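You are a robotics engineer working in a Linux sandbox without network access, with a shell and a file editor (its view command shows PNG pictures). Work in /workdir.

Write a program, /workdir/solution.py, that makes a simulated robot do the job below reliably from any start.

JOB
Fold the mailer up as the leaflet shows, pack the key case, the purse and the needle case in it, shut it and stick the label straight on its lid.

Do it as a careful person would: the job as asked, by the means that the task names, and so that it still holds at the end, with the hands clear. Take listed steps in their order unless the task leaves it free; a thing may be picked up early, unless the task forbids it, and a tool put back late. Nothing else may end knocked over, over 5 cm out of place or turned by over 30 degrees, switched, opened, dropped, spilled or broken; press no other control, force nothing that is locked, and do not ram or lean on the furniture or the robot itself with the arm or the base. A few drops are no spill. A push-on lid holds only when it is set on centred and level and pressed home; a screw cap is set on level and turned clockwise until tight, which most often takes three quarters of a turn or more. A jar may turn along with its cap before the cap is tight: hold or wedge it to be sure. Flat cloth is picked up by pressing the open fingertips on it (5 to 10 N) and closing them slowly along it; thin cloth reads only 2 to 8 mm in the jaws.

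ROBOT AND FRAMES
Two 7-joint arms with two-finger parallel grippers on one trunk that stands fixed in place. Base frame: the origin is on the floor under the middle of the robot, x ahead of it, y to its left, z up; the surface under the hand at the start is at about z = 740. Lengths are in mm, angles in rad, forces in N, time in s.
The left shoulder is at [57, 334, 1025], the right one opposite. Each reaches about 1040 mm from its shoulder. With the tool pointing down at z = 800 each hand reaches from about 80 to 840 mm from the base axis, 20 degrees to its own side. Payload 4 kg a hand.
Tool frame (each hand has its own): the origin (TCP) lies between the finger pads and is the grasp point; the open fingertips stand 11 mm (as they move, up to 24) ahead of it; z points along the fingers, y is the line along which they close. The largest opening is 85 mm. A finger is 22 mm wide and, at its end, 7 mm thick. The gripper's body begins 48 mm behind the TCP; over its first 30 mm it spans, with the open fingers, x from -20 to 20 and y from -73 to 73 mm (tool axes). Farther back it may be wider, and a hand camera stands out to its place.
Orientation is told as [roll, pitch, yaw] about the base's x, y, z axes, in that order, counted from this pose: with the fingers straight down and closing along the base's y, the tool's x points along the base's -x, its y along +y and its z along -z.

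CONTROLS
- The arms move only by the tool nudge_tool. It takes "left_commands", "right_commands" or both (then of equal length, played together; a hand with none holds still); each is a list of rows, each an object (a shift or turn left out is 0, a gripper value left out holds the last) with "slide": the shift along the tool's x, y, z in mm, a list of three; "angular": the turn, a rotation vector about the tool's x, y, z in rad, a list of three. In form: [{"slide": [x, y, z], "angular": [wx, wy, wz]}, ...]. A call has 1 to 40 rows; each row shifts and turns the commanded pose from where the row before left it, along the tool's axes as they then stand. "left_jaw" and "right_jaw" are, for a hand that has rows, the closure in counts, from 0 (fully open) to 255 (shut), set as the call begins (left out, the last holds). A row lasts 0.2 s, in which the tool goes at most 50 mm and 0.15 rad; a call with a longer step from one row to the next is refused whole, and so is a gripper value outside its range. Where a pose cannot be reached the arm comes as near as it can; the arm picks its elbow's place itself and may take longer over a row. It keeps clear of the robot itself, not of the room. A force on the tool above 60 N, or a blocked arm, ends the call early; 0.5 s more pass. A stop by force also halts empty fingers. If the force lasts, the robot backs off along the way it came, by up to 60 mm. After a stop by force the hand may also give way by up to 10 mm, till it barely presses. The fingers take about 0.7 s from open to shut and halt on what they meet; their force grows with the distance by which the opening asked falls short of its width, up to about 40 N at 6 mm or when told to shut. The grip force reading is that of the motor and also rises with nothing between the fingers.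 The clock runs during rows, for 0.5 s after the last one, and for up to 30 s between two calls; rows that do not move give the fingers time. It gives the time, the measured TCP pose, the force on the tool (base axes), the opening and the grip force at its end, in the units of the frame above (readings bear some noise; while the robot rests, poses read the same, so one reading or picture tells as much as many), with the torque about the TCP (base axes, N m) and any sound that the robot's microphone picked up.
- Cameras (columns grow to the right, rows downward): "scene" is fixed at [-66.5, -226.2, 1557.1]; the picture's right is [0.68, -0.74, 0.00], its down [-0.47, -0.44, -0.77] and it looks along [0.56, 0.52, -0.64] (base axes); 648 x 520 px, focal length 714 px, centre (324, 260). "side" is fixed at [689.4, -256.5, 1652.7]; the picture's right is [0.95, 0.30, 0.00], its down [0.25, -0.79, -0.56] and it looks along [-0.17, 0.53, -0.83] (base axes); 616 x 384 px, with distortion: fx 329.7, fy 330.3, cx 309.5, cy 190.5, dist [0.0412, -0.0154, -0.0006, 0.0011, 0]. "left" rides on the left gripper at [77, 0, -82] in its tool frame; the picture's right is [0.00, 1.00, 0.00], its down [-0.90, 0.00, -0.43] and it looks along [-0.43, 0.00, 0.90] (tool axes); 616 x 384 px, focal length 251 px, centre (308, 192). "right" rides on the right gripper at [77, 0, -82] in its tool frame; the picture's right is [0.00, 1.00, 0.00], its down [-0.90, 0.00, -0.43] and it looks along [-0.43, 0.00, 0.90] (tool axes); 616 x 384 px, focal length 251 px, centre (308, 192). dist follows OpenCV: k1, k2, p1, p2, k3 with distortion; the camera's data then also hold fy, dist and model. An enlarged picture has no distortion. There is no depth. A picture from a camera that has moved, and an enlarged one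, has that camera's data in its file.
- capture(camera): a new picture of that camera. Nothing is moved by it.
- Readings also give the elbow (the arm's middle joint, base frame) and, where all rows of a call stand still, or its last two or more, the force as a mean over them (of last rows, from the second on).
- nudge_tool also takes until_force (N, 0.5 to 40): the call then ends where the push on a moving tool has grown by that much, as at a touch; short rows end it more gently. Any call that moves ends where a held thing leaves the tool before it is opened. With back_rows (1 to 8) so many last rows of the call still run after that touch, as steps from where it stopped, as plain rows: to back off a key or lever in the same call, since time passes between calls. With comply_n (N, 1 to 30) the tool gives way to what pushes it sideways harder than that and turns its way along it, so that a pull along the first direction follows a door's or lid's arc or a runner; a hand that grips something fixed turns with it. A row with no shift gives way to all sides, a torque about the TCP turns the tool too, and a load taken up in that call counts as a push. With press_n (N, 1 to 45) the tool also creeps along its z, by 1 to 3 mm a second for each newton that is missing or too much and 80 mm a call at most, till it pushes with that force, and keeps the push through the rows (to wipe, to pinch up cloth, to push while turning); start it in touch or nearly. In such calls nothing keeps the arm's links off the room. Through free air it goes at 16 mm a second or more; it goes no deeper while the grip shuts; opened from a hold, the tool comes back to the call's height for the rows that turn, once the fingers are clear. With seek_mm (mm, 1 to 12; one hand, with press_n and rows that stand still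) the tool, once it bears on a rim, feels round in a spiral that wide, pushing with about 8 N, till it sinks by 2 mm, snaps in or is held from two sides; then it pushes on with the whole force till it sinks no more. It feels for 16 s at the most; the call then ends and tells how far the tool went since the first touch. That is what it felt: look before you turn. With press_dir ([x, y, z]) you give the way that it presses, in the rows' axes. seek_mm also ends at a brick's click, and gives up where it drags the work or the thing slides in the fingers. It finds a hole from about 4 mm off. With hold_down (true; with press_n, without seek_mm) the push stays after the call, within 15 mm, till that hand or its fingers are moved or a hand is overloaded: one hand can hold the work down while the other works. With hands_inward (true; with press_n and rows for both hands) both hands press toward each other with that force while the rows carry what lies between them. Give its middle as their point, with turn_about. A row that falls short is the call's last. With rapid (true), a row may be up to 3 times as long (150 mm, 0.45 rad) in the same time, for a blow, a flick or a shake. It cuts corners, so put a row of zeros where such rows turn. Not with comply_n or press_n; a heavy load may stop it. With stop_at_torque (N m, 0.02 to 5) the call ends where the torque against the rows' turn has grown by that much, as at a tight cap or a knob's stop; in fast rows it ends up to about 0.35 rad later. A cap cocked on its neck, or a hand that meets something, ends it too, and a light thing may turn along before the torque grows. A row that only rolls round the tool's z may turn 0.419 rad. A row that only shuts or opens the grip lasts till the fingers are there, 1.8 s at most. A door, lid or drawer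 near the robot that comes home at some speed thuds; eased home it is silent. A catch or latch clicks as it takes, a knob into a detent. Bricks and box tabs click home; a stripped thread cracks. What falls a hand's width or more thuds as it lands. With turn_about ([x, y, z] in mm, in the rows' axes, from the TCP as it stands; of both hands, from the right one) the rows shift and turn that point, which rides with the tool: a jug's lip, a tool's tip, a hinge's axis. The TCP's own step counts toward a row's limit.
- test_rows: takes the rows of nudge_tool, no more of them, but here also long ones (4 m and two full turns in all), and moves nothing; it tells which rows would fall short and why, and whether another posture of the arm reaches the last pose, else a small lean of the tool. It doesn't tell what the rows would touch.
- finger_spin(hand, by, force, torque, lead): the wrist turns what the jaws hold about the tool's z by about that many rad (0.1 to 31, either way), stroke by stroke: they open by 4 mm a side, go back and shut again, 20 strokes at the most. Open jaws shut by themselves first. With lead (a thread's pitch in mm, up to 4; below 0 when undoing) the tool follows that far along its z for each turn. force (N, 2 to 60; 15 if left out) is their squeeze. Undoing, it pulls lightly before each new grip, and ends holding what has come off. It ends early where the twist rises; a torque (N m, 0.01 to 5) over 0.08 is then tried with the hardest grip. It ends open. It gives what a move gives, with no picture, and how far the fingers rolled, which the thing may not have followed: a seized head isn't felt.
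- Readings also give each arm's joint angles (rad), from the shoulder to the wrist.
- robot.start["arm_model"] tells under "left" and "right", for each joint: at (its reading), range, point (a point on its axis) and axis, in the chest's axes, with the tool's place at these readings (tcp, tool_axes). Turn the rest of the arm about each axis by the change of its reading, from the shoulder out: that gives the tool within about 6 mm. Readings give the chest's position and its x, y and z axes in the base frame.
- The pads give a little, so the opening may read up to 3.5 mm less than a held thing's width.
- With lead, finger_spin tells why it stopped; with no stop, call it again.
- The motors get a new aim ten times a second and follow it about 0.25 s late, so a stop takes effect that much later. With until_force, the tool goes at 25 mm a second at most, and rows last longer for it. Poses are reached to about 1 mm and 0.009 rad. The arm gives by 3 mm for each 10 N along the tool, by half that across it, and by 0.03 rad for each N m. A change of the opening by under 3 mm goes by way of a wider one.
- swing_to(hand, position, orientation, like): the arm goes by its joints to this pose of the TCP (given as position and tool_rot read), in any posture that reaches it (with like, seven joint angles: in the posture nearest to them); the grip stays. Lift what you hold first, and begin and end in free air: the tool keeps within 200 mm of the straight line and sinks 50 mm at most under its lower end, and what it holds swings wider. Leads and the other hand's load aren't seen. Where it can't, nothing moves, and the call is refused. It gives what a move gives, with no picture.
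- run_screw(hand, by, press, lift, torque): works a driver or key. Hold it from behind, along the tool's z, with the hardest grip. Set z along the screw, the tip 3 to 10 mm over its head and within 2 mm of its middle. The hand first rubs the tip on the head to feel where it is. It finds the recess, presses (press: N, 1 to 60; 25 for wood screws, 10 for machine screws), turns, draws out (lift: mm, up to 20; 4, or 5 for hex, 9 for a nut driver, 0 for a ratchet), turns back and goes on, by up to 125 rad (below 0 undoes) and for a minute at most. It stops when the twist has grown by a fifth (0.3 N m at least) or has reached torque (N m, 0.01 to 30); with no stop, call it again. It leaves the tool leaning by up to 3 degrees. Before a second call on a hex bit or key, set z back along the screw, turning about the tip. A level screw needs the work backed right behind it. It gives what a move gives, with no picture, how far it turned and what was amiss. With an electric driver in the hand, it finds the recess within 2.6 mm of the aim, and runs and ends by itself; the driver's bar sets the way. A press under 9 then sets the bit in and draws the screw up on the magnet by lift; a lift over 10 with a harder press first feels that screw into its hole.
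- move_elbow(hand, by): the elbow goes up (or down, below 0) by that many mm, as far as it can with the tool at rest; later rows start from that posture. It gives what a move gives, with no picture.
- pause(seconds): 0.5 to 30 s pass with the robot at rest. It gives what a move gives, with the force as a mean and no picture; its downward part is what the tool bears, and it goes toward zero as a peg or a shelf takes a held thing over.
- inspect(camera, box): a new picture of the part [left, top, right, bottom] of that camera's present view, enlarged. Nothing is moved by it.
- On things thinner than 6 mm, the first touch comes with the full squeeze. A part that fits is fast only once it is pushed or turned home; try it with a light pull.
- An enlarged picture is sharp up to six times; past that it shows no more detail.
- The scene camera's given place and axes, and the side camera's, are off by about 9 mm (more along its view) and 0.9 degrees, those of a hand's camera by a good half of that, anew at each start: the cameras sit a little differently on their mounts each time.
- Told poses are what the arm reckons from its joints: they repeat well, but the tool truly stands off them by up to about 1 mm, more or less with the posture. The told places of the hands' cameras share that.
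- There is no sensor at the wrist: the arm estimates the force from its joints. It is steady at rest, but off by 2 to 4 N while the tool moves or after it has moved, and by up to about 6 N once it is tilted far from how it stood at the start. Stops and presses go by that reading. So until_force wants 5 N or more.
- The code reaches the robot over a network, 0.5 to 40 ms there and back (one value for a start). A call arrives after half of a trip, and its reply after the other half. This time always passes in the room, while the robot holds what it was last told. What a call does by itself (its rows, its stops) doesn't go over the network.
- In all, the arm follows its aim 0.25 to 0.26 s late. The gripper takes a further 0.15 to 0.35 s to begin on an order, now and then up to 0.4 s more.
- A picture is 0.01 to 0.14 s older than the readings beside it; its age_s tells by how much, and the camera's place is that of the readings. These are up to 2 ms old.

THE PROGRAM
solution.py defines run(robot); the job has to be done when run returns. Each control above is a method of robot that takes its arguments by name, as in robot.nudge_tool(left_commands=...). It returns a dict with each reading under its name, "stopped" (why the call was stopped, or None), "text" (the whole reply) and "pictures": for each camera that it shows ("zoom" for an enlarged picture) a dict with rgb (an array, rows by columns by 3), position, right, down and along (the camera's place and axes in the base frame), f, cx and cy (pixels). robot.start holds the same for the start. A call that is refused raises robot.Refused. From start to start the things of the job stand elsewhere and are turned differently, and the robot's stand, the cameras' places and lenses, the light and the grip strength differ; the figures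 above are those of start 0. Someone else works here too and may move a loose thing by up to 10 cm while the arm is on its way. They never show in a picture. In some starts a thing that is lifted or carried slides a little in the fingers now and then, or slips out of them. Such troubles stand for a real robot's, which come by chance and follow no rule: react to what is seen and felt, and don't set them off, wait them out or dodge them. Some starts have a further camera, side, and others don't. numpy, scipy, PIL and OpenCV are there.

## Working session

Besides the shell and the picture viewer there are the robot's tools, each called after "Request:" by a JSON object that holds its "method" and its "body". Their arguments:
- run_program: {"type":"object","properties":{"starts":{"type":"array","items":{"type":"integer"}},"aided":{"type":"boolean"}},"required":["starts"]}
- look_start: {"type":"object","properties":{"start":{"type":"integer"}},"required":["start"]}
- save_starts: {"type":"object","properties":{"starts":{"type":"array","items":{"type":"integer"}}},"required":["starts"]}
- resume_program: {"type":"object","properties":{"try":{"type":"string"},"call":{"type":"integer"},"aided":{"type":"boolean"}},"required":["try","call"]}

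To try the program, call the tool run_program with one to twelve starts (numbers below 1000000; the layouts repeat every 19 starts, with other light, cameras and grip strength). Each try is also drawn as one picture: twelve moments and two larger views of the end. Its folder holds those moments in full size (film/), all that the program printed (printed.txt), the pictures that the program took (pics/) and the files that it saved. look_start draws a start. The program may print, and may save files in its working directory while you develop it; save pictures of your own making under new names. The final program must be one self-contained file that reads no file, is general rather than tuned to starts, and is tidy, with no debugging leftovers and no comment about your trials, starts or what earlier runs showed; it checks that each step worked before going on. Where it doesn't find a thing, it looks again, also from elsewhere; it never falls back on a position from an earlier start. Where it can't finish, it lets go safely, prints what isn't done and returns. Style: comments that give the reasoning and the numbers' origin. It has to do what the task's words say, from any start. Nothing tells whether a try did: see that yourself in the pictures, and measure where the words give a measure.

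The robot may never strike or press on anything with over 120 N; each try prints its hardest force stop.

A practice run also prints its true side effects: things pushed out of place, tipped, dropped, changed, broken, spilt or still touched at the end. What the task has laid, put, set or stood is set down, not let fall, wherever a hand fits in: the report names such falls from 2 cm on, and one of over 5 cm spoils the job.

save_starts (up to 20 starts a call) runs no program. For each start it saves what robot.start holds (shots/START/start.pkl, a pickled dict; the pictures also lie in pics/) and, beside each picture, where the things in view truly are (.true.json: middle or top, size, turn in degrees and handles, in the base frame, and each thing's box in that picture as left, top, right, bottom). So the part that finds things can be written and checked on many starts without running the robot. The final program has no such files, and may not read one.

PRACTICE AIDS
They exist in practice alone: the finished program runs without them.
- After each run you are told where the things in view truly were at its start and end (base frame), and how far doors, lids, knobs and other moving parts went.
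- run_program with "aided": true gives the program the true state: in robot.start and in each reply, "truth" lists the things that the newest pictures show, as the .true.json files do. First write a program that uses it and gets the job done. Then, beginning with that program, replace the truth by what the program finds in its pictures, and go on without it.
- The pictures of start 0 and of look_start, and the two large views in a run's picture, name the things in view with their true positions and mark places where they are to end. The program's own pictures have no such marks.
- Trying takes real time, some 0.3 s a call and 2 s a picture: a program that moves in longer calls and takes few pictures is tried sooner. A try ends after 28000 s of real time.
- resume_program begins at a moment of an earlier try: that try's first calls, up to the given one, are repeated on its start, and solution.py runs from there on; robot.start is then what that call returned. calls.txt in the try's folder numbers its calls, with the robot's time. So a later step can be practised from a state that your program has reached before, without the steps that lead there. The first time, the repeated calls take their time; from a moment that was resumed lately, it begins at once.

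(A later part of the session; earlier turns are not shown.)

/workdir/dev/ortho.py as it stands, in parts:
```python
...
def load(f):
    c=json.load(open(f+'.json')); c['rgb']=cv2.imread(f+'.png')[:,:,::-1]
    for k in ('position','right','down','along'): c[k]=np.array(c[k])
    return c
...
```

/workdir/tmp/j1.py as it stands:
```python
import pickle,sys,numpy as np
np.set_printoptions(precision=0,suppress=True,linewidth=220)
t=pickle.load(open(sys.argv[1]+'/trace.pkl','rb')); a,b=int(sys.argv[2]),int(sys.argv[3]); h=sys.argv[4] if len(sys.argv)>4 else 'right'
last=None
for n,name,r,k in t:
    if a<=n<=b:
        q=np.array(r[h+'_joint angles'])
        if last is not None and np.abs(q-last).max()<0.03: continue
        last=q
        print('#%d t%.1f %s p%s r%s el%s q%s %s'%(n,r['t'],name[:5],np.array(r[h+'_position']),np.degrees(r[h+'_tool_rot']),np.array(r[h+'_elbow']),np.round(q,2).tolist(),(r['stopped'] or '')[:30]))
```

```bash
cd /workdir && python tmp/j1.py runs/070_start57 440 480; echo; python tmp/j1.py runs/070_start66 463 520; echo;  python tmp/j1.py runs/070_start65 440 520
```

```text
#440 t817.7 pause p[578. 117. 821.] r[  0. -26.  84.] el[ 335. -136. 1278.] q[0.63, 0.92, 0.15, 1.26, -0.7, 0.79, -1.78] 
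#443 t820.3 nudge p[578. 117. 845.] r[  0. -26.  84.] el[ 325. -139. 1290.] q[0.64, 0.89, 0.17, 1.25, -0.68, 0.84, -1.81] 
#444 t821.4 nudge p[576.  95. 896.] r[  0. -26.  84.] el[ 308. -158. 1318.] q[0.62, 0.8, 0.19, 1.26, -0.65, 0.92, -1.83] 
#445 t822.7 nudge p[553. -14. 933.] r[  0. -10.  83.] el[ 270. -167. 1351.] q[0.68, 0.68, 0.35, 1.29, -0.41, 1.14, -1.94] 
#450 t828.8 nudge p[553. -14. 933.] r[ -4.  -9. 106.] el[ 289. -205. 1355.] q[0.52, 0.67, 0.05, 1.28, -0.2, 1.1, -1.69] 
#451 t829.8 nudge p[553. -15. 934.] r[ -9.  -4. 150.] el[ 336. -278. 1338.] q[0.21, 0.74, -0.55, 1.27, 0.26, 1.11, -1.24] 
#452 t831.4 move_ p[553. -14. 933.] r[ -9.  -4. 150.] el[ 303. -228. 1353.] q[0.42, 0.68, -0.14, 1.28, -0.06, 1.09, -1.03] 
#453 t832.5 nudge p[553. -14. 933.] r[  -9.    3. -167.] el[ 352. -296. 1326.] q[0.14, 0.78, -0.72, 1.25, 0.4, 1.14, -0.57] 
#454 t834.3 move_ p[553. -14. 933.] r[  -9.    3. -167.] el[ 307. -234. 1352.] q[0.39, 0.68, -0.19, 1.27, -0.02, 1.1, -0.29] 
#455 t835.5 nudge p[553. -14. 933.] r[  -4.    9. -123.] el[ 357. -301. 1322.] q[0.12, 0.8, -0.76, 1.25, 0.44, 1.15, 0.17] 
#456 t837.1 move_ p[553. -13. 933.] r[  -4.    9. -123.] el[ 318. -251. 1348.] q[0.32, 0.7, -0.34, 1.27, 0.09, 1.1, 0.4] 
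#457 t838.6 nudge p[553. -14. 933.] r[  6.   8. -57.] el[ 403. -344. 1268.] q[-0.01, 0.97, -1.19, 1.25, 0.81, 1.3, 1.08] 
#458 t840.5 nudge p[556. -43. 952.] r[ 37.   3. -56.] el[ 303. -404. 1361.] q[-0.26, 0.66, -1.1, 1.91, 1.32, 0.52, 0.52] 
#459 t842.9 move_ p[555. -42. 953.] r[ 37.   3. -56.] el[ 240. -325. 1405.] q[0.06, 0.45, -0.55, 1.92, 0.64, 0.22, 1.08] 
#460 t845.2 nudge p[562. -70. 917.] r[ 68.  -2. -58.] el[ 304. -211. 1346.] q[0.48, 0.7, 0.09, 2.42, 0.16, -1.17, 1.54] 
#463 t847.4 nudge p[589. -52. 843.] r[ 68.  -2. -58.] el[ 364. -175. 1271.] q[0.49, 0.94, 0.09, 2.29, 0.13, -1.29, 1.54] 
#464 t849.3 nudge p[617. -36. 830.] r[ 68.  -2. -58.] el[ 369. -168. 1259.] q[0.5, 0.98, 0.09, 2.18, 0.12, -1.21, 1.53] 
#466 t855.0 nudge p[632. -26. 851.] r[ 28.  -4. -56.] el[ 312. -216. 1342.] q[0.44, 0.72, -0.09, 1.62, 0.25, 0.32, 1.48] 
#468 t858.6 nudge p[606. -44. 919.] r[ 33.  -4. -56.] el[ 260. -254. 1387.] q[0.39, 0.54, -0.13, 1.77, 0.25, 0.27, 1.48] 
#475 t868.3 nudge p[568. 128. 922.] r[ 54.  -9. -86.] el[  59.   28. 1246.] q[1.6, 1.0, 1.0, 1.53, 0.11, 0.4, 0.52] 
#476 t870.6 nudge p[543. 250. 857.] r[  88.   -0. -101.] el[ 37.  83. 948.] q[1.65, 1.74, 1.41, 0.8, 0.09, 1.04, -0.25] 

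#463 t841.8 pause p[592. 113. 821.] r[  0. -26.  87.] el[ 334. -116. 1262.] q[0.68, 0.97, 0.32, 1.19, -0.85, 0.92, -1.65] 
#466 t843.9 nudge p[592. 113. 845.] r[  0. -26.  87.] el[ 327. -119. 1273.] q[0.69, 0.94, 0.34, 1.17, -0.82, 0.97, -1.69] 
#467 t844.8 nudge p[591.  91. 895.] r[  0. -26.  87.] el[ 313. -138. 1301.] q[0.67, 0.85, 0.36, 1.18, -0.78, 1.05, -1.71] 
#468 t846.4 nudge p[573. -18. 933.] r[ -0. -10.  87.] el[ 280. -146. 1333.] q[0.72, 0.74, 0.5, 1.21, -0.52, 1.23, -1.8] 
#473 t852.8 nudge p[574. -18. 933.] r[ -6.  -8. 129.] el[ 315. -219. 1340.] q[0.43, 0.72, -0.07, 1.18, -0.11, 1.16, -1.33] 
#474 t853.9 nudge p[575. -18. 933.] r[-10.  -1. 171.] el[ 361. -290. 1316.] q[0.15, 0.82, -0.66, 1.17, 0.35, 1.18, -0.9] 
#475 t855.3 move_ p[574. -17. 933.] r[-10.  -1. 171.] el[ 336. -255. 1334.] q[0.28, 0.75, -0.37, 1.18, 0.11, 1.15, -0.74] 
#476 t856.5 nudge p[574. -18. 932.] r[  -8.    6. -147.] el[ 385. -318. 1292.] q[0.06, 0.9, -0.92, 1.17, 0.58, 1.24, -0.3] 
#477 t858.5 move_ p[574. -18. 933.] r[  -8.    6. -147.] el[ 329. -244. 1337.] q[0.33, 0.74, -0.28, 1.18, 0.04, 1.14, 0.04] 
#478 t860.0 nudge p[574. -18. 933.] r[  2.  10. -83.] el[ 403. -336. 1269.] q[0.01, 0.96, -1.11, 1.17, 0.74, 1.31, 0.71] 
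#479 t861.5 nudge p[574. -34. 952.] r[ 35.   6. -82.] el[ 281. -316. 1383.] q[0.1, 0.56, -0.76, 1.81, 1.22, 0.63, 0.06] 
#480 t862.8 move_ p[574. -35. 953.] r[ 35.   6. -82.] el[ 250. -283. 1398.] q[0.27, 0.49, -0.48, 1.82, 1.03, 0.49, 0.19] 
#481 t865.7 nudge p[578. -51. 916.] r[ 68.   3. -82.] el[ 289. -166. 1338.] q[0.64, 0.74, -0.18, 2.25, 2.46, 1.13, -1.42] 
#484 t867.7 nudge p[610. -46. 843.] r[ 68.   3. -82.] el[ 344. -137. 1268.] q[0.61, 0.96, -0.15, 2.14, 2.56, 1.22, -1.49] 
#485 t869.6 nudge p[642. -41. 830.] r[ 68.   3. -82.] el[ 359. -142. 1254.] q[0.58, 1.0, -0.14, 2.05, 2.59, 1.16, -1.46] 
#487 t875.1 nudge p[660. -41. 852.] r[ 29.   9. -86.] el[ 262.  -92. 1307.] q[0.89, 0.83, 0.69, 1.6, 2.15, -0.48, -1.24] 
#489 t878.7 nudge p[628. -40. 919.] r[ 33.   8. -85.] el[ 201. -103. 1350.] q[1.04, 0.68, 0.8, 1.72, 2.21, -0.44, -1.28] 
#496 t888.8 nudge p[580. 127. 921.] r[ 57.   5. -83.] el[  49.   35. 1234.] q[1.62, 1.04, 1.12, 1.72, 1.99, -0.1, -1.57] 
#497 t891.2 move_ p[580. 127. 921.] r[ 57.   5. -83.] el[  62.   24. 1252.] q[1.59, 0.99, 1.03, 1.72, 2.84, -0.04, -2.37] 
#498 t897.4 nudge p[549. 238. 888.] r[ 81.   1. -82.] el[ 10.  29. 811.] q[1.75, 2.09, 2.17, 1.43, 1.66, -0.76, -2.28] 

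#440 t787.4 move_ p[529.   1. 971.] r[ -7.  50. 167.] el[  47.  -64. 1350.] q[1.65, 0.67, 1.03, 1.91, 0.42, 0.29, -1.44] 
#444 t793.4 nudge p[548.   4. 958.] r[ -8.  28. 169.] el[ 169. -152. 1390.] q[1.05, 0.51, 0.44, 1.65, 0.14, 0.61, -0.96] 
#445 t794.7 nudge p[577.   7. 935.] r[-10.  -1. 171.] el[ 304. -183. 1335.] q[0.56, 0.74, 0.12, 1.14, -0.25, 1.18, -0.55] 
#446 t795.4 nudge p[576.   6. 932.] r[-10.  -0. 177.] el[ 308. -185. 1332.] q[0.55, 0.75, 0.09, 1.13, -0.23, 1.19, -0.46] 
#450 t799.6 nudge p[485.  68. 915.] r[ -7.  32. 175.] el[ 108.  -89. 1366.] q[1.4, 0.61, 0.68, 1.76, 0.02, 0.45, -0.97] 
#451 t803.2 nudge p[488. 167. 869.] r[  0.  68. 178.] el[  32.   45. 1214.] q[1.66, 1.1, 0.64, 1.57, 1.11, 0.69, -2.37] 
#454 t806.1 move_ p[489. 167. 870.] r[ -0.  68. 178.] el[ 149.   15. 1249.] q[1.33, 1.01, 0.06, 1.56, 1.51, 1.08, -2.51] 
#457 t811.3 nudge p[544. 164. 836.] r[ -0.  68. 177.] el[ 182.   25. 1216.] q[1.25, 1.1, 0.1, 1.47, 1.56, 1.01, -2.52] 
#458 t812.6 nudge p[543. 167. 825.] r[ -1.  69. 176.] el[ 180.   32. 1203.] q[1.26, 1.13, 0.1, 1.45, 1.57, 1.02, -2.55] 
#470 t841.3 nudge p[545. 163. 824.] r[ -0.  67. 178.] el[ 184.   25. 1213.] q[1.25, 1.1, 0.1, 1.49, 1.59, 0.98, -2.55] 
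#471 t843.1 nudge p[462.  82. 905.] r[ -6.  39. 176.] el[ 195. -136. 1373.] q[0.98, 0.6, -0.16, 1.8, 1.19, 0.72, -2.06] 
#472 t845.1 nudge p[584.   6. 934.] r[-10.   0. 178.] el[ 399. -301. 1273.] q[0.11, 0.95, -0.98, 1.07, 0.65, 1.31, -0.95] 
#473 t845.9 nudge p[585.   6. 934.] r[ -9.  -4. 155.] el[ 373. -273. 1301.] q[0.2, 0.87, -0.69, 1.07, 0.4, 1.24, -1.22] 
#474 t847.7 move_ p[584.   6. 933.] r[ -9.  -3. 155.] el[ 329. -212. 1326.] q[0.43, 0.78, -0.14, 1.09, -0.04, 1.19, -0.95] 
#475 t849.0 nudge p[584.   7. 934.] r[  0. -10.  87.] el[ 278. -100. 1302.] q[0.83, 0.84, 0.75, 1.11, -0.72, 1.35, -1.74] 
#476 t851.0 move_ p[584.   6. 934.] r[  0. -10.  87.] el[ 312. -180. 1327.] q[0.56, 0.77, 0.13, 1.09, -0.25, 1.21, -2.0] 
#477 t852.1 nudge p[599. 104. 886.] r[ -0. -25.  88.] el[ 346. -174. 1291.] q[0.52, 0.88, -0.0, 1.09, -0.44, 0.97, -1.92] 
#482 t857.6 nudge p[593. 126. 832.] r[ -0. -25.  87.] el[ 356. -154. 1266.] q[0.55, 0.96, -0.01, 1.12, -0.46, 0.85, -1.91] 
#486 t864.0 nudge p[594. 128. 820.] r[  0. -26.  87.] el[ 363. -157. 1260.] q[0.54, 0.98, -0.03, 1.13, -0.48, 0.82, -1.88] 
#495 t885.4 nudge p[593. 128. 844.] r[  0. -26.  86.] el[ 354. -158. 1271.] q[0.55, 0.94, -0.01, 1.12, -0.48, 0.87, -1.91] 
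#496 t886.3 nudge p[592. 106. 895.] r[  0. -26.  86.] el[ 339. -177. 1300.] q[0.52, 0.86, 0.0, 1.13, -0.46, 0.96, -1.92] 
#497 t887.6 nudge p[587.  -3. 934.] r[  0. -10.  87.] el[ 312. -185. 1329.] q[0.54, 0.76, 0.14, 1.11, -0.28, 1.21, -1.98] 
#502 t893.2 nudge p[588.  -3. 933.] r[ -3. -10. 108.] el[ 333. -222. 1327.] q[0.4, 0.77, -0.16, 1.09, -0.04, 1.19, -1.76] 
#503 t894.6 nudge p[587.  -3. 934.] r[-10.  -2. 170.] el[ 402. -312. 1269.] q[0.08, 0.96, -1.01, 1.08, 0.67, 1.31, -1.09] 
#504 t896.9 move_ p[587.  -2. 934.] r[-10.  -2. 170.] el[ 336. -228. 1326.] q[0.37, 0.78, -0.22, 1.09, -0.0, 1.19, -0.7] 
#505 t897.9 nudge p[588.  -3. 935.] r[  -9.    6. -149.] el[ 382. -291. 1292.] q[0.14, 0.89, -0.79, 1.07, 0.48, 1.25, -0.26] 
#506 t900.0 move_ p[587.  -2. 934.] r[  -9.    5. -149.] el[ 326. -210. 1328.] q[0.44, 0.77, -0.08, 1.09, -0.11, 1.2, 0.09] 
#507 t900.8 nudge p[586.  -1. 934.] r[  -6.    8. -128.] el[ 345. -242. 1322.] q[0.32, 0.79, -0.35, 1.09, 0.1, 1.19, 0.32] 
#508 t902.1 nudge p[587.  -2. 934.] r[  5.   9. -65.] el[ 418. -324. 1246.] q[0.04, 1.03, -1.18, 1.08, 0.82, 1.38, 1.01] 
#509 t903.5 nudge p[563.   9. 953.] r[ 36.   2. -65.] el[ 302. -325. 1369.] q[0.05, 0.62, -0.89, 1.79, 1.27, 0.61, 0.32] 
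#510 t905.1 move_ p[563.  10. 953.] r[ 36.   2. -65.] el[ 250. -274. 1396.] q[0.32, 0.5, -0.45, 1.8, 0.92, 0.38, 0.56] 
#511 t909.1 nudge p[544.  23. 917.] r[ 68.  -3. -68.] el[  19.   75. 1131.] q[1.7, 1.3, 1.4, 2.28, 0.34, -0.85, 0.14] 
#514 t911.8 nudge p[574.  36. 845.] r[ 68.  -3. -68.] el[  47.   90. 1049.] q[1.63, 1.5, 1.3, 2.16, 0.18, -0.86, 0.1] 
#515 t914.4 nudge p[605.  44. 831.] r[ 68.  -3. -69.] el[  72.   90. 1040.] q[1.57, 1.52, 1.28, 2.06, 0.17, -0.81, 0.09] 
#517 t920.0 nudge p[621.  54. 851.] r[ 28.  -9. -64.] el[ 184.    5. 1247.] q[1.24, 1.0, 1.03, 1.48, 2.14, -0.66, -1.08] 
#519 t924.4 nudge p[593.  36. 918.] r[ 34.  -8. -65.] el[ 136.  -22. 1301.] q[1.36, 0.84, 1.1, 1.65, 2.15, -0.58, -1.02] 
```

```bash
cd /workdir && cat dev/sweep.py | head -120; python - <<'E'
import pickle
s=pickle.load(open('shots/0/start.pkl','rb'))
import json
print(json.dumps(s['arm_model'],default=lambda o:o.tolist())[:2500])
E
```

```text
"Runs the folding steps on the kinematic robot with nominal angles; records hand sweeps and reach."
import sys,glob,io,contextlib,pickle; sys.path[:0]=['/workdir/dev']
exec(''.join(open(f).read() for f in sorted(glob.glob('/workdir/src/*.py'))))
import kin
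np.set_printoptions(precision=1,suppress=True,linewidth=200)
class Rob(kin.Fake):
    def __init__(s,ik=True):
        super().__init__(12); s.log=[]; s.bad=[]; s.tag=''; s.ik=ik; s.places=[]
    def reply(s):
        r=super().reply(); r['text']='heard: click'
        for h in s.H: r[h+'_grip_width']=max(s.w[h],2.7)
        return r
    def nudge_tool(s,**k):
        hs=[h for h in s.H if h+'_commands' in k]
        for h in hs:
            if h+'_jaw' in k: s.w[h]=max(0,85.3-.336*k[h+'_jaw'])
        for i in range(len(k[hs[0]+'_commands'])):
            for h in hs:
                r=k[h+'_commands'][i]; p,R=s.cmd[h]; sl=np.array(r.get('slide',[0,0,0.])); an=np.array(r.get('angular',[0,0,0.]),float)
                assert np.linalg.norm(sl)<=50 and (np.linalg.norm(an)<=.15 or np.linalg.norm(an[:2])<1e-4 and abs(an[2])<.419),(s.tag,sl,an)
                if not(sl.any() or an.any()): continue
                p=p+R@sl; R=R@kin.rv(an); s.cmd[h]=p,R
                if s.ik:
                    a=s.arm[h]; a.q,e,g=a.ik(p,R)
                    if e>1.5 or g>.015: s.bad.append((s.tag,h,e,g,[j+1 for j in range(7) if min(a.q[j]-a.lim[j,0],a.lim[j,1]-a.q[j])<1e-3],p))
            s.log.append((s.tag,{h:(*s.cmd[h],s.w[h]) for h in s.H})); s.t+=.2; s.places.append((*s.job.mailer.centre[:2],s.job.mailer.yaw))
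        s.t+=.5; return s.reply()
    def move_elbow(s,hand,by): return s.reply()
    def swing_to(s,hand,position,orientation,like):
        R=Rotation.from_euler('xyz',orientation).as_matrix()@kin.R0; s.cmd[hand]=np.array(position),R; a=s.arm[hand]; a.q=a.ik(np.array(position),R,np.array(like))[0]; return s.reply()
NOM={'front':(14,87),'flap':(14,67),'back':(60,82),'lid':(36,90)}
class Dry(Job):
    def view(s,h): return None
    def look(s,*a,**k): pass
    def held_label(s,e): return e
    def measure(s,hand,name,low,high,**k):
        s.mailer.angles[name]=a=(14 if high==40 else 65 if name=='flap' else 87 if 'ear' in name or name=='front' else 40 if 'outer' in name else 67 if name=='flap' else (60 if low==0 else 82) if name=='back' else 36 if high<80 else 90); return a
    def pick(s,name,leans):
        if s.plan and name in s.plan['items']:
            g=grips(Place(*s.plan['items'][name]),25)[0]; s.arms.go({'left':[raised(g,110),raised(g,60),g,raised(g,30)]},jaws={'left':ITEMS[name][1]}); s.carried=name; return 25
        s.arms.go({'left':[s.mailer.out((-330,0,130,0,-25,90)),s.mailer.out((-330,0,32,0,-25,90))]},jaws={'left':ITEMS[name][1]}); s.carried=name; return 25
    def tagged(name):
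        def f(s,*a,**k):
            was=s.arms.robot.tag; s.arms.robot.tag=name+''.join('_'+x for x in a if isinstance(x,str)); getattr(Job,name)(s,*a,**k); s.arms.robot.tag=was
        return f
    ear,true_wall,side_wall,lock,raise_lid,slide=map(tagged,'ear true_wall side_wall lock raise_lid slide'.split())
    def label_lid(s):
        if s.plan:
            s.label=Place(*s.plan['lab'],815); s.room=Room(s.plan['H'],s.plan['edge'],s.label); s.arms.robot.tag='peel'; seq=iter([1,1,0,1,1]); globals().update(fit_label=lambda *a,**k:next(seq),find_label=lambda *a:None); k=s.peel(); s.arms.robot.tag='stick'; s.stick(k); return
        s.arms.go({'right':[s.mailer.out(label_pose(30,0)+vec(200,-60,180,0,0,0))]}); s.stick(0)
fit_mailer=fit_shifted=find_item=lambda *a,**k:None
mosaic=lambda *a:(np.ones(9999),1)
fit_label=lambda *a,**k:1
def dry(x,y,yaw=-90,B=(510,235,-94),C=(600,240),ik=True,plan=None):
    r=Rob(ik); j=Dry(r); j.plan=plan; j.shutting=Place(*C,B[2]); j.mailer=Mailer(x,y,yaw); j.packing=Place(*B); r.job=j
    j.arms.go({h:[vec(*p)] for h,p in SURVEY[1].items()}); j.arms.go({'right':[vec(450,-60,1050,0,0,0)],'left':[vec(x+90,y,1010,-25,0,0)]}); r.log=[]; r.places=[]
    for name,f in j.steps()[2:]: r.tag=f.__name__; f()
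    return r
if __name__=='__main__':
    for a in sys.argv[1:]:
        P=pickle.load(open('/workdir/tmp/plans.pkl','rb'))[int(a)] if a.isdigit() else None
        r=dry(*P['A'],P['B'],P['C'],plan=P) if P else dry(*eval(a)); B={}
        if P:
            lab=Place(*P['lab']); D={}; O={}; F=distances(P['H'])
            for tag,hs in r.log:
                for h,(p,R,w) in hs.items():
                    q=p+kin.hand_pts(w)@R.T
                    if tag!='peel' or h=='left':
                        l=lab.local(q); e=np.abs(l-[0,25,37.5])-[60,71,37.5]; D[tag]=min(D.get(tag,999),int((np.linalg.norm(np.maximum(e,0),axis=1)+np.minimum(e.max(1),0)).min()))
                    c=np.int32((q[:,:2]-GRID[0,0])/CELL).clip(0,[239,359]); z=q[(F[c[:,1],c[:,0]]<0)&(q[:,0]>P['edge']+200),2]
                    if len(z): O[tag+h[0]]=min(O.get(tag+h[0],999),int(z.min()-740))
            print(a,'feeder',{k:v for k,v in D.items() if v<12},'over',{k:v for k,v in O.items() if v<140})
        for tag,h,e,g,J,p in r.bad:
            if e+g*100>B.get((tag,h),(0,))[0]: B[tag,h]=(e+g*100,'%s %s %.0fmm %.2f J%s at%s'%(tag,h[0],e,g,J,p.astype(int)))
        if len(sys.argv)==2 and not P:
            D={}
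            for tag,hs in r.log[::2]:
                (p,R,w),(q,Q,v)=hs['left'],hs['right']; d=min(kin.hand_dist(p+kin.hand_pts(w)@R.T,q,Q,v),kin.hand_dist(q+kin.hand_pts(v)@Q.T,p,R,w)); D[tag]=min(D.get(tag,999),round(d))
            print(D)
        print(a,'t%.0f'%r.t,' | '.join(v[1] for v in B.values()),flush=True)
{"left": {"at": [-0.60737, 0.45448, 0.15987, 1.4762, -0.074, 1.21615, -2.36492], "range": [[-3.05433, 3.05433], [-2.19911, 2.19911], [-3.05433, 3.05433], [0.03491, 2.53073], [-3.05433, 3.05433], [-2.04204, 2.04204], [-3.05433, 3.05433]], "point": [[60.0, 330.0, -128.4], [56.9, 334.4, 0.0], [129.1, 392.4, 189.0], [209.3, 440.4, 377.6], [353.0, 572.9, 304.9], [424.0, 642.5, 268.2], [424.1, 642.5, 100.8]], "axis": [[0.0, 0.0, -1.0], [-0.5707, 0.8211, 0.0], [0.3605, 0.2506, 0.8985], [-0.6809, 0.729, 0.0699], [0.6687, 0.6578, -0.3465], [-0.7011, 0.713, 0.0006], [0.0002, 0.001, -1.0]], "slides": [false, false, false, false, false, false, false], "tcp": [424.2, 642.6, -41.3], "tool_axes": [[-1.0, -0.0003, -0.0002], [-0.0003, 1.0, 0.001], [0.0002, 0.001, -1.0]]}, "right": {"at": [0.86865, 0.47857, -0.01623, 1.41267, 0.00733, 1.25088, 2.25636], "range": [[-3.05433, 3.05433], [-2.19911, 2.19911], [-3.05433, 3.05433], [0.03491, 2.53073], [-3.05433, 3.05433], [-2.04204, 2.04204], [-3.05433, 3.05433]], "point": [[60.0, -330.0, -128.4], [64.1, -333.5, 0.0], [131.5, -263.6, 186.7], [189.2, -185.6, 373.5], [309.5, -28.4, 307.9], [373.0, 49.6, 274.6], [372.7, 49.7, 107.1]], "axis": [[0.0, 0.0, 1.0], [-0.7635, 0.6458, 0.0], [-0.2974, -0.3516, -0.8876], [-0.7727, 0.6348, 0.0075], [-0.6007, -0.7349, 0.3149], [-0.7742, 0.633, 0.0004], [0.0006, 0.0, 1.0]], "slides": [false, false, false, false, false, false, false], "tcp": [372.6, 49.7, -34.9], "tool_axes": [[-1.0, -0.0002, 0.0006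], [-0.0002, 1.0, 0.0], [-0.0006, 0.0, -1.0]]}}
```

```bash
cd /workdir && cat dev/kin.py; python - <<'E'
import pickle
t=pickle.load(open('runs/070_start66/trace.pkl','rb'))
for n,name,r,k in t:
    if name=='move_elbow' and n>470: print(n,k,r['text'][:300])
E
```

```text
import numpy as np,pickle,json,glob
from scipy.spatial.transform import Rotation as Rot
R0=np.diag([-1.,1,-1])
def rv(w):
    t=np.linalg.norm(w)
    if t<1e-12: return np.eye(3)
    k=w/t; K=np.array([[0,-k[2],k[1]],[k[2],0,-k[0]],[-k[1],k[0],0]]); return np.eye(3)+np.sin(t)*K+(1-np.cos(t))*K@K
class Arm:
    def __init__(s,m,chest):
        s.q0=np.array(m['at']); s.pt=np.array(m['point'])+chest; s.ax=np.array(m['axis']); s.ax/=np.linalg.norm(s.ax,axis=1)[:,None]
        s.tcp=np.array(m['tcp'])+chest; s.R=Rot.from_matrix(np.array(m['tool_axes']).T).as_matrix(); s.lim=np.array(m['range']); s.q=s.q0.copy()
    def fk(s,q):
        R=np.eye(3); t=np.zeros(3); P=[];A=[]
        for i in range(7):
            p=R@s.pt[i]+t; a=R@s.ax[i]; P.append(p);A.append(a)
            Q=rv(a*(q[i]-s.q0[i])); R=Q@R; t=Q@(t-p)+p
        return R@s.tcp+t,R@s.R,np.array(P),np.array(A)
    def ik(s,p,R,q=None,it=30):
        q=(s.q if q is None else q).copy()
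        for k in range(it):
            x,Q,P,A=s.fk(q); e=np.r_[(p-x)/300,Rot.from_matrix(R@Q.T).as_rotvec()]
            if np.abs(e).max()<2e-4 and k>2: break
            J=np.vstack([np.cross(A,x-P).T/300,A.T]); free=np.ones(7)
            for _ in range(3):
                Jf=J*free; Ji=Jf.T@np.linalg.inv(Jf@Jf.T+1e-4*np.eye(6)); n=np.zeros(7); n[2]=-.1*q[2] if k<3 else 0
                dq=Ji@e+(np.eye(7)-Ji@Jf)@(n*free); dq*=min(1,.3/np.abs(dq).max().clip(1e-9))
                bad=((q+dq<s.lim[:,0])&(q<=s.lim[:,0]+1e-6))|((q+dq>s.lim[:,1])&(q>=s.lim[:,1]-1e-6))
                if not (bad&(free>0)).any(): break
                free[bad]=0
            q=np.clip(q+dq*free,s.lim[:,0],s.lim[:,1])
        x,Q,P,A=s.fk(q); return q,np.linalg.norm(p-x),Rot.from_matrix(R@Q.T).magnitude()
def hand_boxes(w):
    "centre, half size, rotation in the tool frame for opening w"
    I=np.eye(3); y=w/2+5.5; s=(y-13.2+12.4)/66.6; tip=24-66.6*(1-np.sqrt(1-min(((w/2-1.5+13.2-0)/66.6),.99)**2))*0
    tip=24-13*(w/85)**2.2; B=[]
    for g in(-1,1):
        B.append(([0,g*(w/2+3.2),tip-18.5],[11,3.2,18.5],I)); B.append(([0,g*(w/2+9.5),tip-24],[7,3.2,17.5],I))
        def link(a,b,hx,hy):
            a=np.array([0,g*a[0],a[1]]);b=np.array([0,g*b[0],b[1]]); z=b-a; L=np.linalg.norm(z); z=z/L; x=np.array([1.,0,0]); B.append(((a+b)/2,[hx,hy,L/2+hy*.8],np.stack([x,np.cross(z,x),z],1)))
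        f=w/85
        link((w/2+6,tip-44),(w/2+25,tip-51),13,6.5)
        link((w/2+25,tip-51),(54+8*f,-64-24*f),14,6.5)
        link((w/2+6+4,tip-44-14*(1-f)-8*f),(13,-77),19.5,5.5)
    B+=[([0,0,-78],[12,40,28],I),([0,0,-140],[36,36,36],I),([-42.5,0,-103],[11.5,17,19],I),([81,0,-100],[13,14,13],rv(np.array([0,-.44,0]))),([54,0,-120],[20,6,5],rv(np.array([0,-.44,0]))),([56,0,-153],[22,45,13],I),([0,0,-245],[42,42,70],I)]
    return [(np.array(c,float),np.array(h,float),R) for c,h,R in B]
_G=np.array([[a,b,c] for a in(-1,0,1) for b in(-1,0,1) for c in(-1,-.5,0,.5,1)])
def hand_pts(w): return np.vstack([c+(_G*h)@R.T for c,h,R in hand_boxes(w)])
def hand_dist(P,p,R,w):
    L=(P-p)@R; d=1e9
    for c,h,Q in hand_boxes(w): d=min(d,np.linalg.norm(np.maximum(np.abs((L-c)@Q)-h,0),axis=1).min())
    return d
class Refused(Exception): pass
class Fake:
    "kinematics only"
    Refused=Refused
    def __init__(s,n):
        s.start=pickle.load(open(f'/workdir/shots/{n}/start.pkl','rb')); T={}
        for f in glob.glob(f'/workdir/shots/{n}/pics/*.true.json'):
            for t in json.load(open(f))['things']: T[t['name']]=t
        s.start['truth']=list(T.values()); s.H=('left','right'); s.t=0; s.n=0
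        s.arm={h:Arm(s.start['arm_model'][h],np.array(s.start['chest position'])) for h in s.H}
        s.cmd={h:s.arm[h].fk(s.arm[h].q)[:2] for h in s.H}; s.w={h:85. for h in s.H}
    def reply(s):
        r={'stopped':None,'text':'','t':s.t,'truth':s.start['truth'],'pictures':dict(s.start['pictures'],zoom=s.start['pictures']['scene'])}
        for h in s.H:
            p,R=s.cmd[h]; r.update({h+'_elbow':list(s.arm[h].fk(s.arm[h].q)[2][3]),h+'_position':list(p),h+'_tool_rot':list(Rot.from_matrix(R@R0.T).as_euler('xyz')),h+'_contact_force':[0,0,0],h+'_grip_width':s.w[h],h+'_joint angles':list(s.arm[h].q),h+'_wrist_torque':[0,0,0],h+'_grasp_force':0})
        return r
    def nudge_tool(s,**k):
        s.n+=1; bad={}; dm=1e9
        for h in s.H:
            if h+'_jaw' in k and h+'_commands' in k: s.w[h]=max(0,85.3-.336*k[h+'_jaw'])
        N=len(k.get('left_commands') or k.get('right_commands'))
        for i in range(N):
            for h in s.H:
                if h+'_commands' not in k: continue
                r=k[h+'_commands'][i]; p,R=s.cmd[h]; p=p+R@np.array(r.get('slide',[0,0,0.])); R=R@rv(np.array(r.get('angular',[0,0,0.]),float)); s.cmd[h]=p,R
                a=s.arm[h]; a.q,e,g=a.ik(p,R)
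                if (e>2 or g>.02) and h not in bad: bad[h]=(i,round(e),round(g,2),np.round(a.q,2))
            p,R=s.cmd['left']; dm=min(dm,hand_dist(p+hand_pts(s.w['left'])@R.T,*s.cmd['right'],s.w['right']))
        if bad: print('!! call',s.n,'short',bad)
        if dm<20: print('!! call',s.n,'hands %.0f mm apart'%dm)
        s.t+=.2*N+.5; return s.reply()
    def pause(s,seconds): s.t+=seconds; return s.reply()
    def capture(s,camera): return s.reply()
    def inspect(s,camera,box): return s.reply()
475 {'hand': 'right', 'by': 300} t: 855.3
left_position: [671.9, 47.6, 971.1]
left_tool_rot: [0.208, -0.208, -1.586]
left_contact_force: [0.0, 1.3, -0.9]
left_wrist_torque: [-0.23, -0.04, 0.03]
left_grip_width: 85.3
left_grasp_force: 0.0
left_joint angles: [0.511, 0.747, 0.293, 1.054, -0.367, 1.119, -1.775]
left_elbow: [313.0, 194.
477 {'hand': 'right', 'by': 300} t: 858.5
left_position: [671.9, 47.6, 971.2]
left_tool_rot: [0.208, -0.208, -1.586]
left_contact_force: [-0.3, 1.7, -1.9]
left_wrist_torque: [-0.33, -0.02, 0.04]
left_grip_width: 85.3
left_grasp_force: 0.1
left_joint angles: [0.511, 0.747, 0.293, 1.054, -0.367, 1.119, -1.775]
left_elbow: [313.1, 194
480 {'hand': 'right', 'by': 300} t: 862.8
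left_position: [671.8, 48.1, 970.9]
left_tool_rot: [0.208, -0.208, -1.586]
left_contact_force: [1.4, 2.2, -1.4]
left_wrist_torque: [-0.39, 0.29, 0.0]
left_grip_width: 85.3
left_grasp_force: 0.1
left_joint angles: [0.511, 0.745, 0.293, 1.056, -0.368, 1.117, -1.775]
left_elbow: [313.0, 194.0,
497 {'hand': 'right', 'by': 300} t: 891.2
left_position: [661.1, 341.3, 993.1]
left_tool_rot: [0.0, 0.002, 3.093]
left_contact_force: [-0.8, 2.5, -0.7]
left_wrist_torque: [-0.44, 0.02, 0.03]
left_grip_width: 85.3
left_grasp_force: 0.1
left_joint angles: [-0.019, 0.752, 0.005, 0.911, -0.005, 1.475, 0.073]
left_elbow: [347.0, 341.0, 
```

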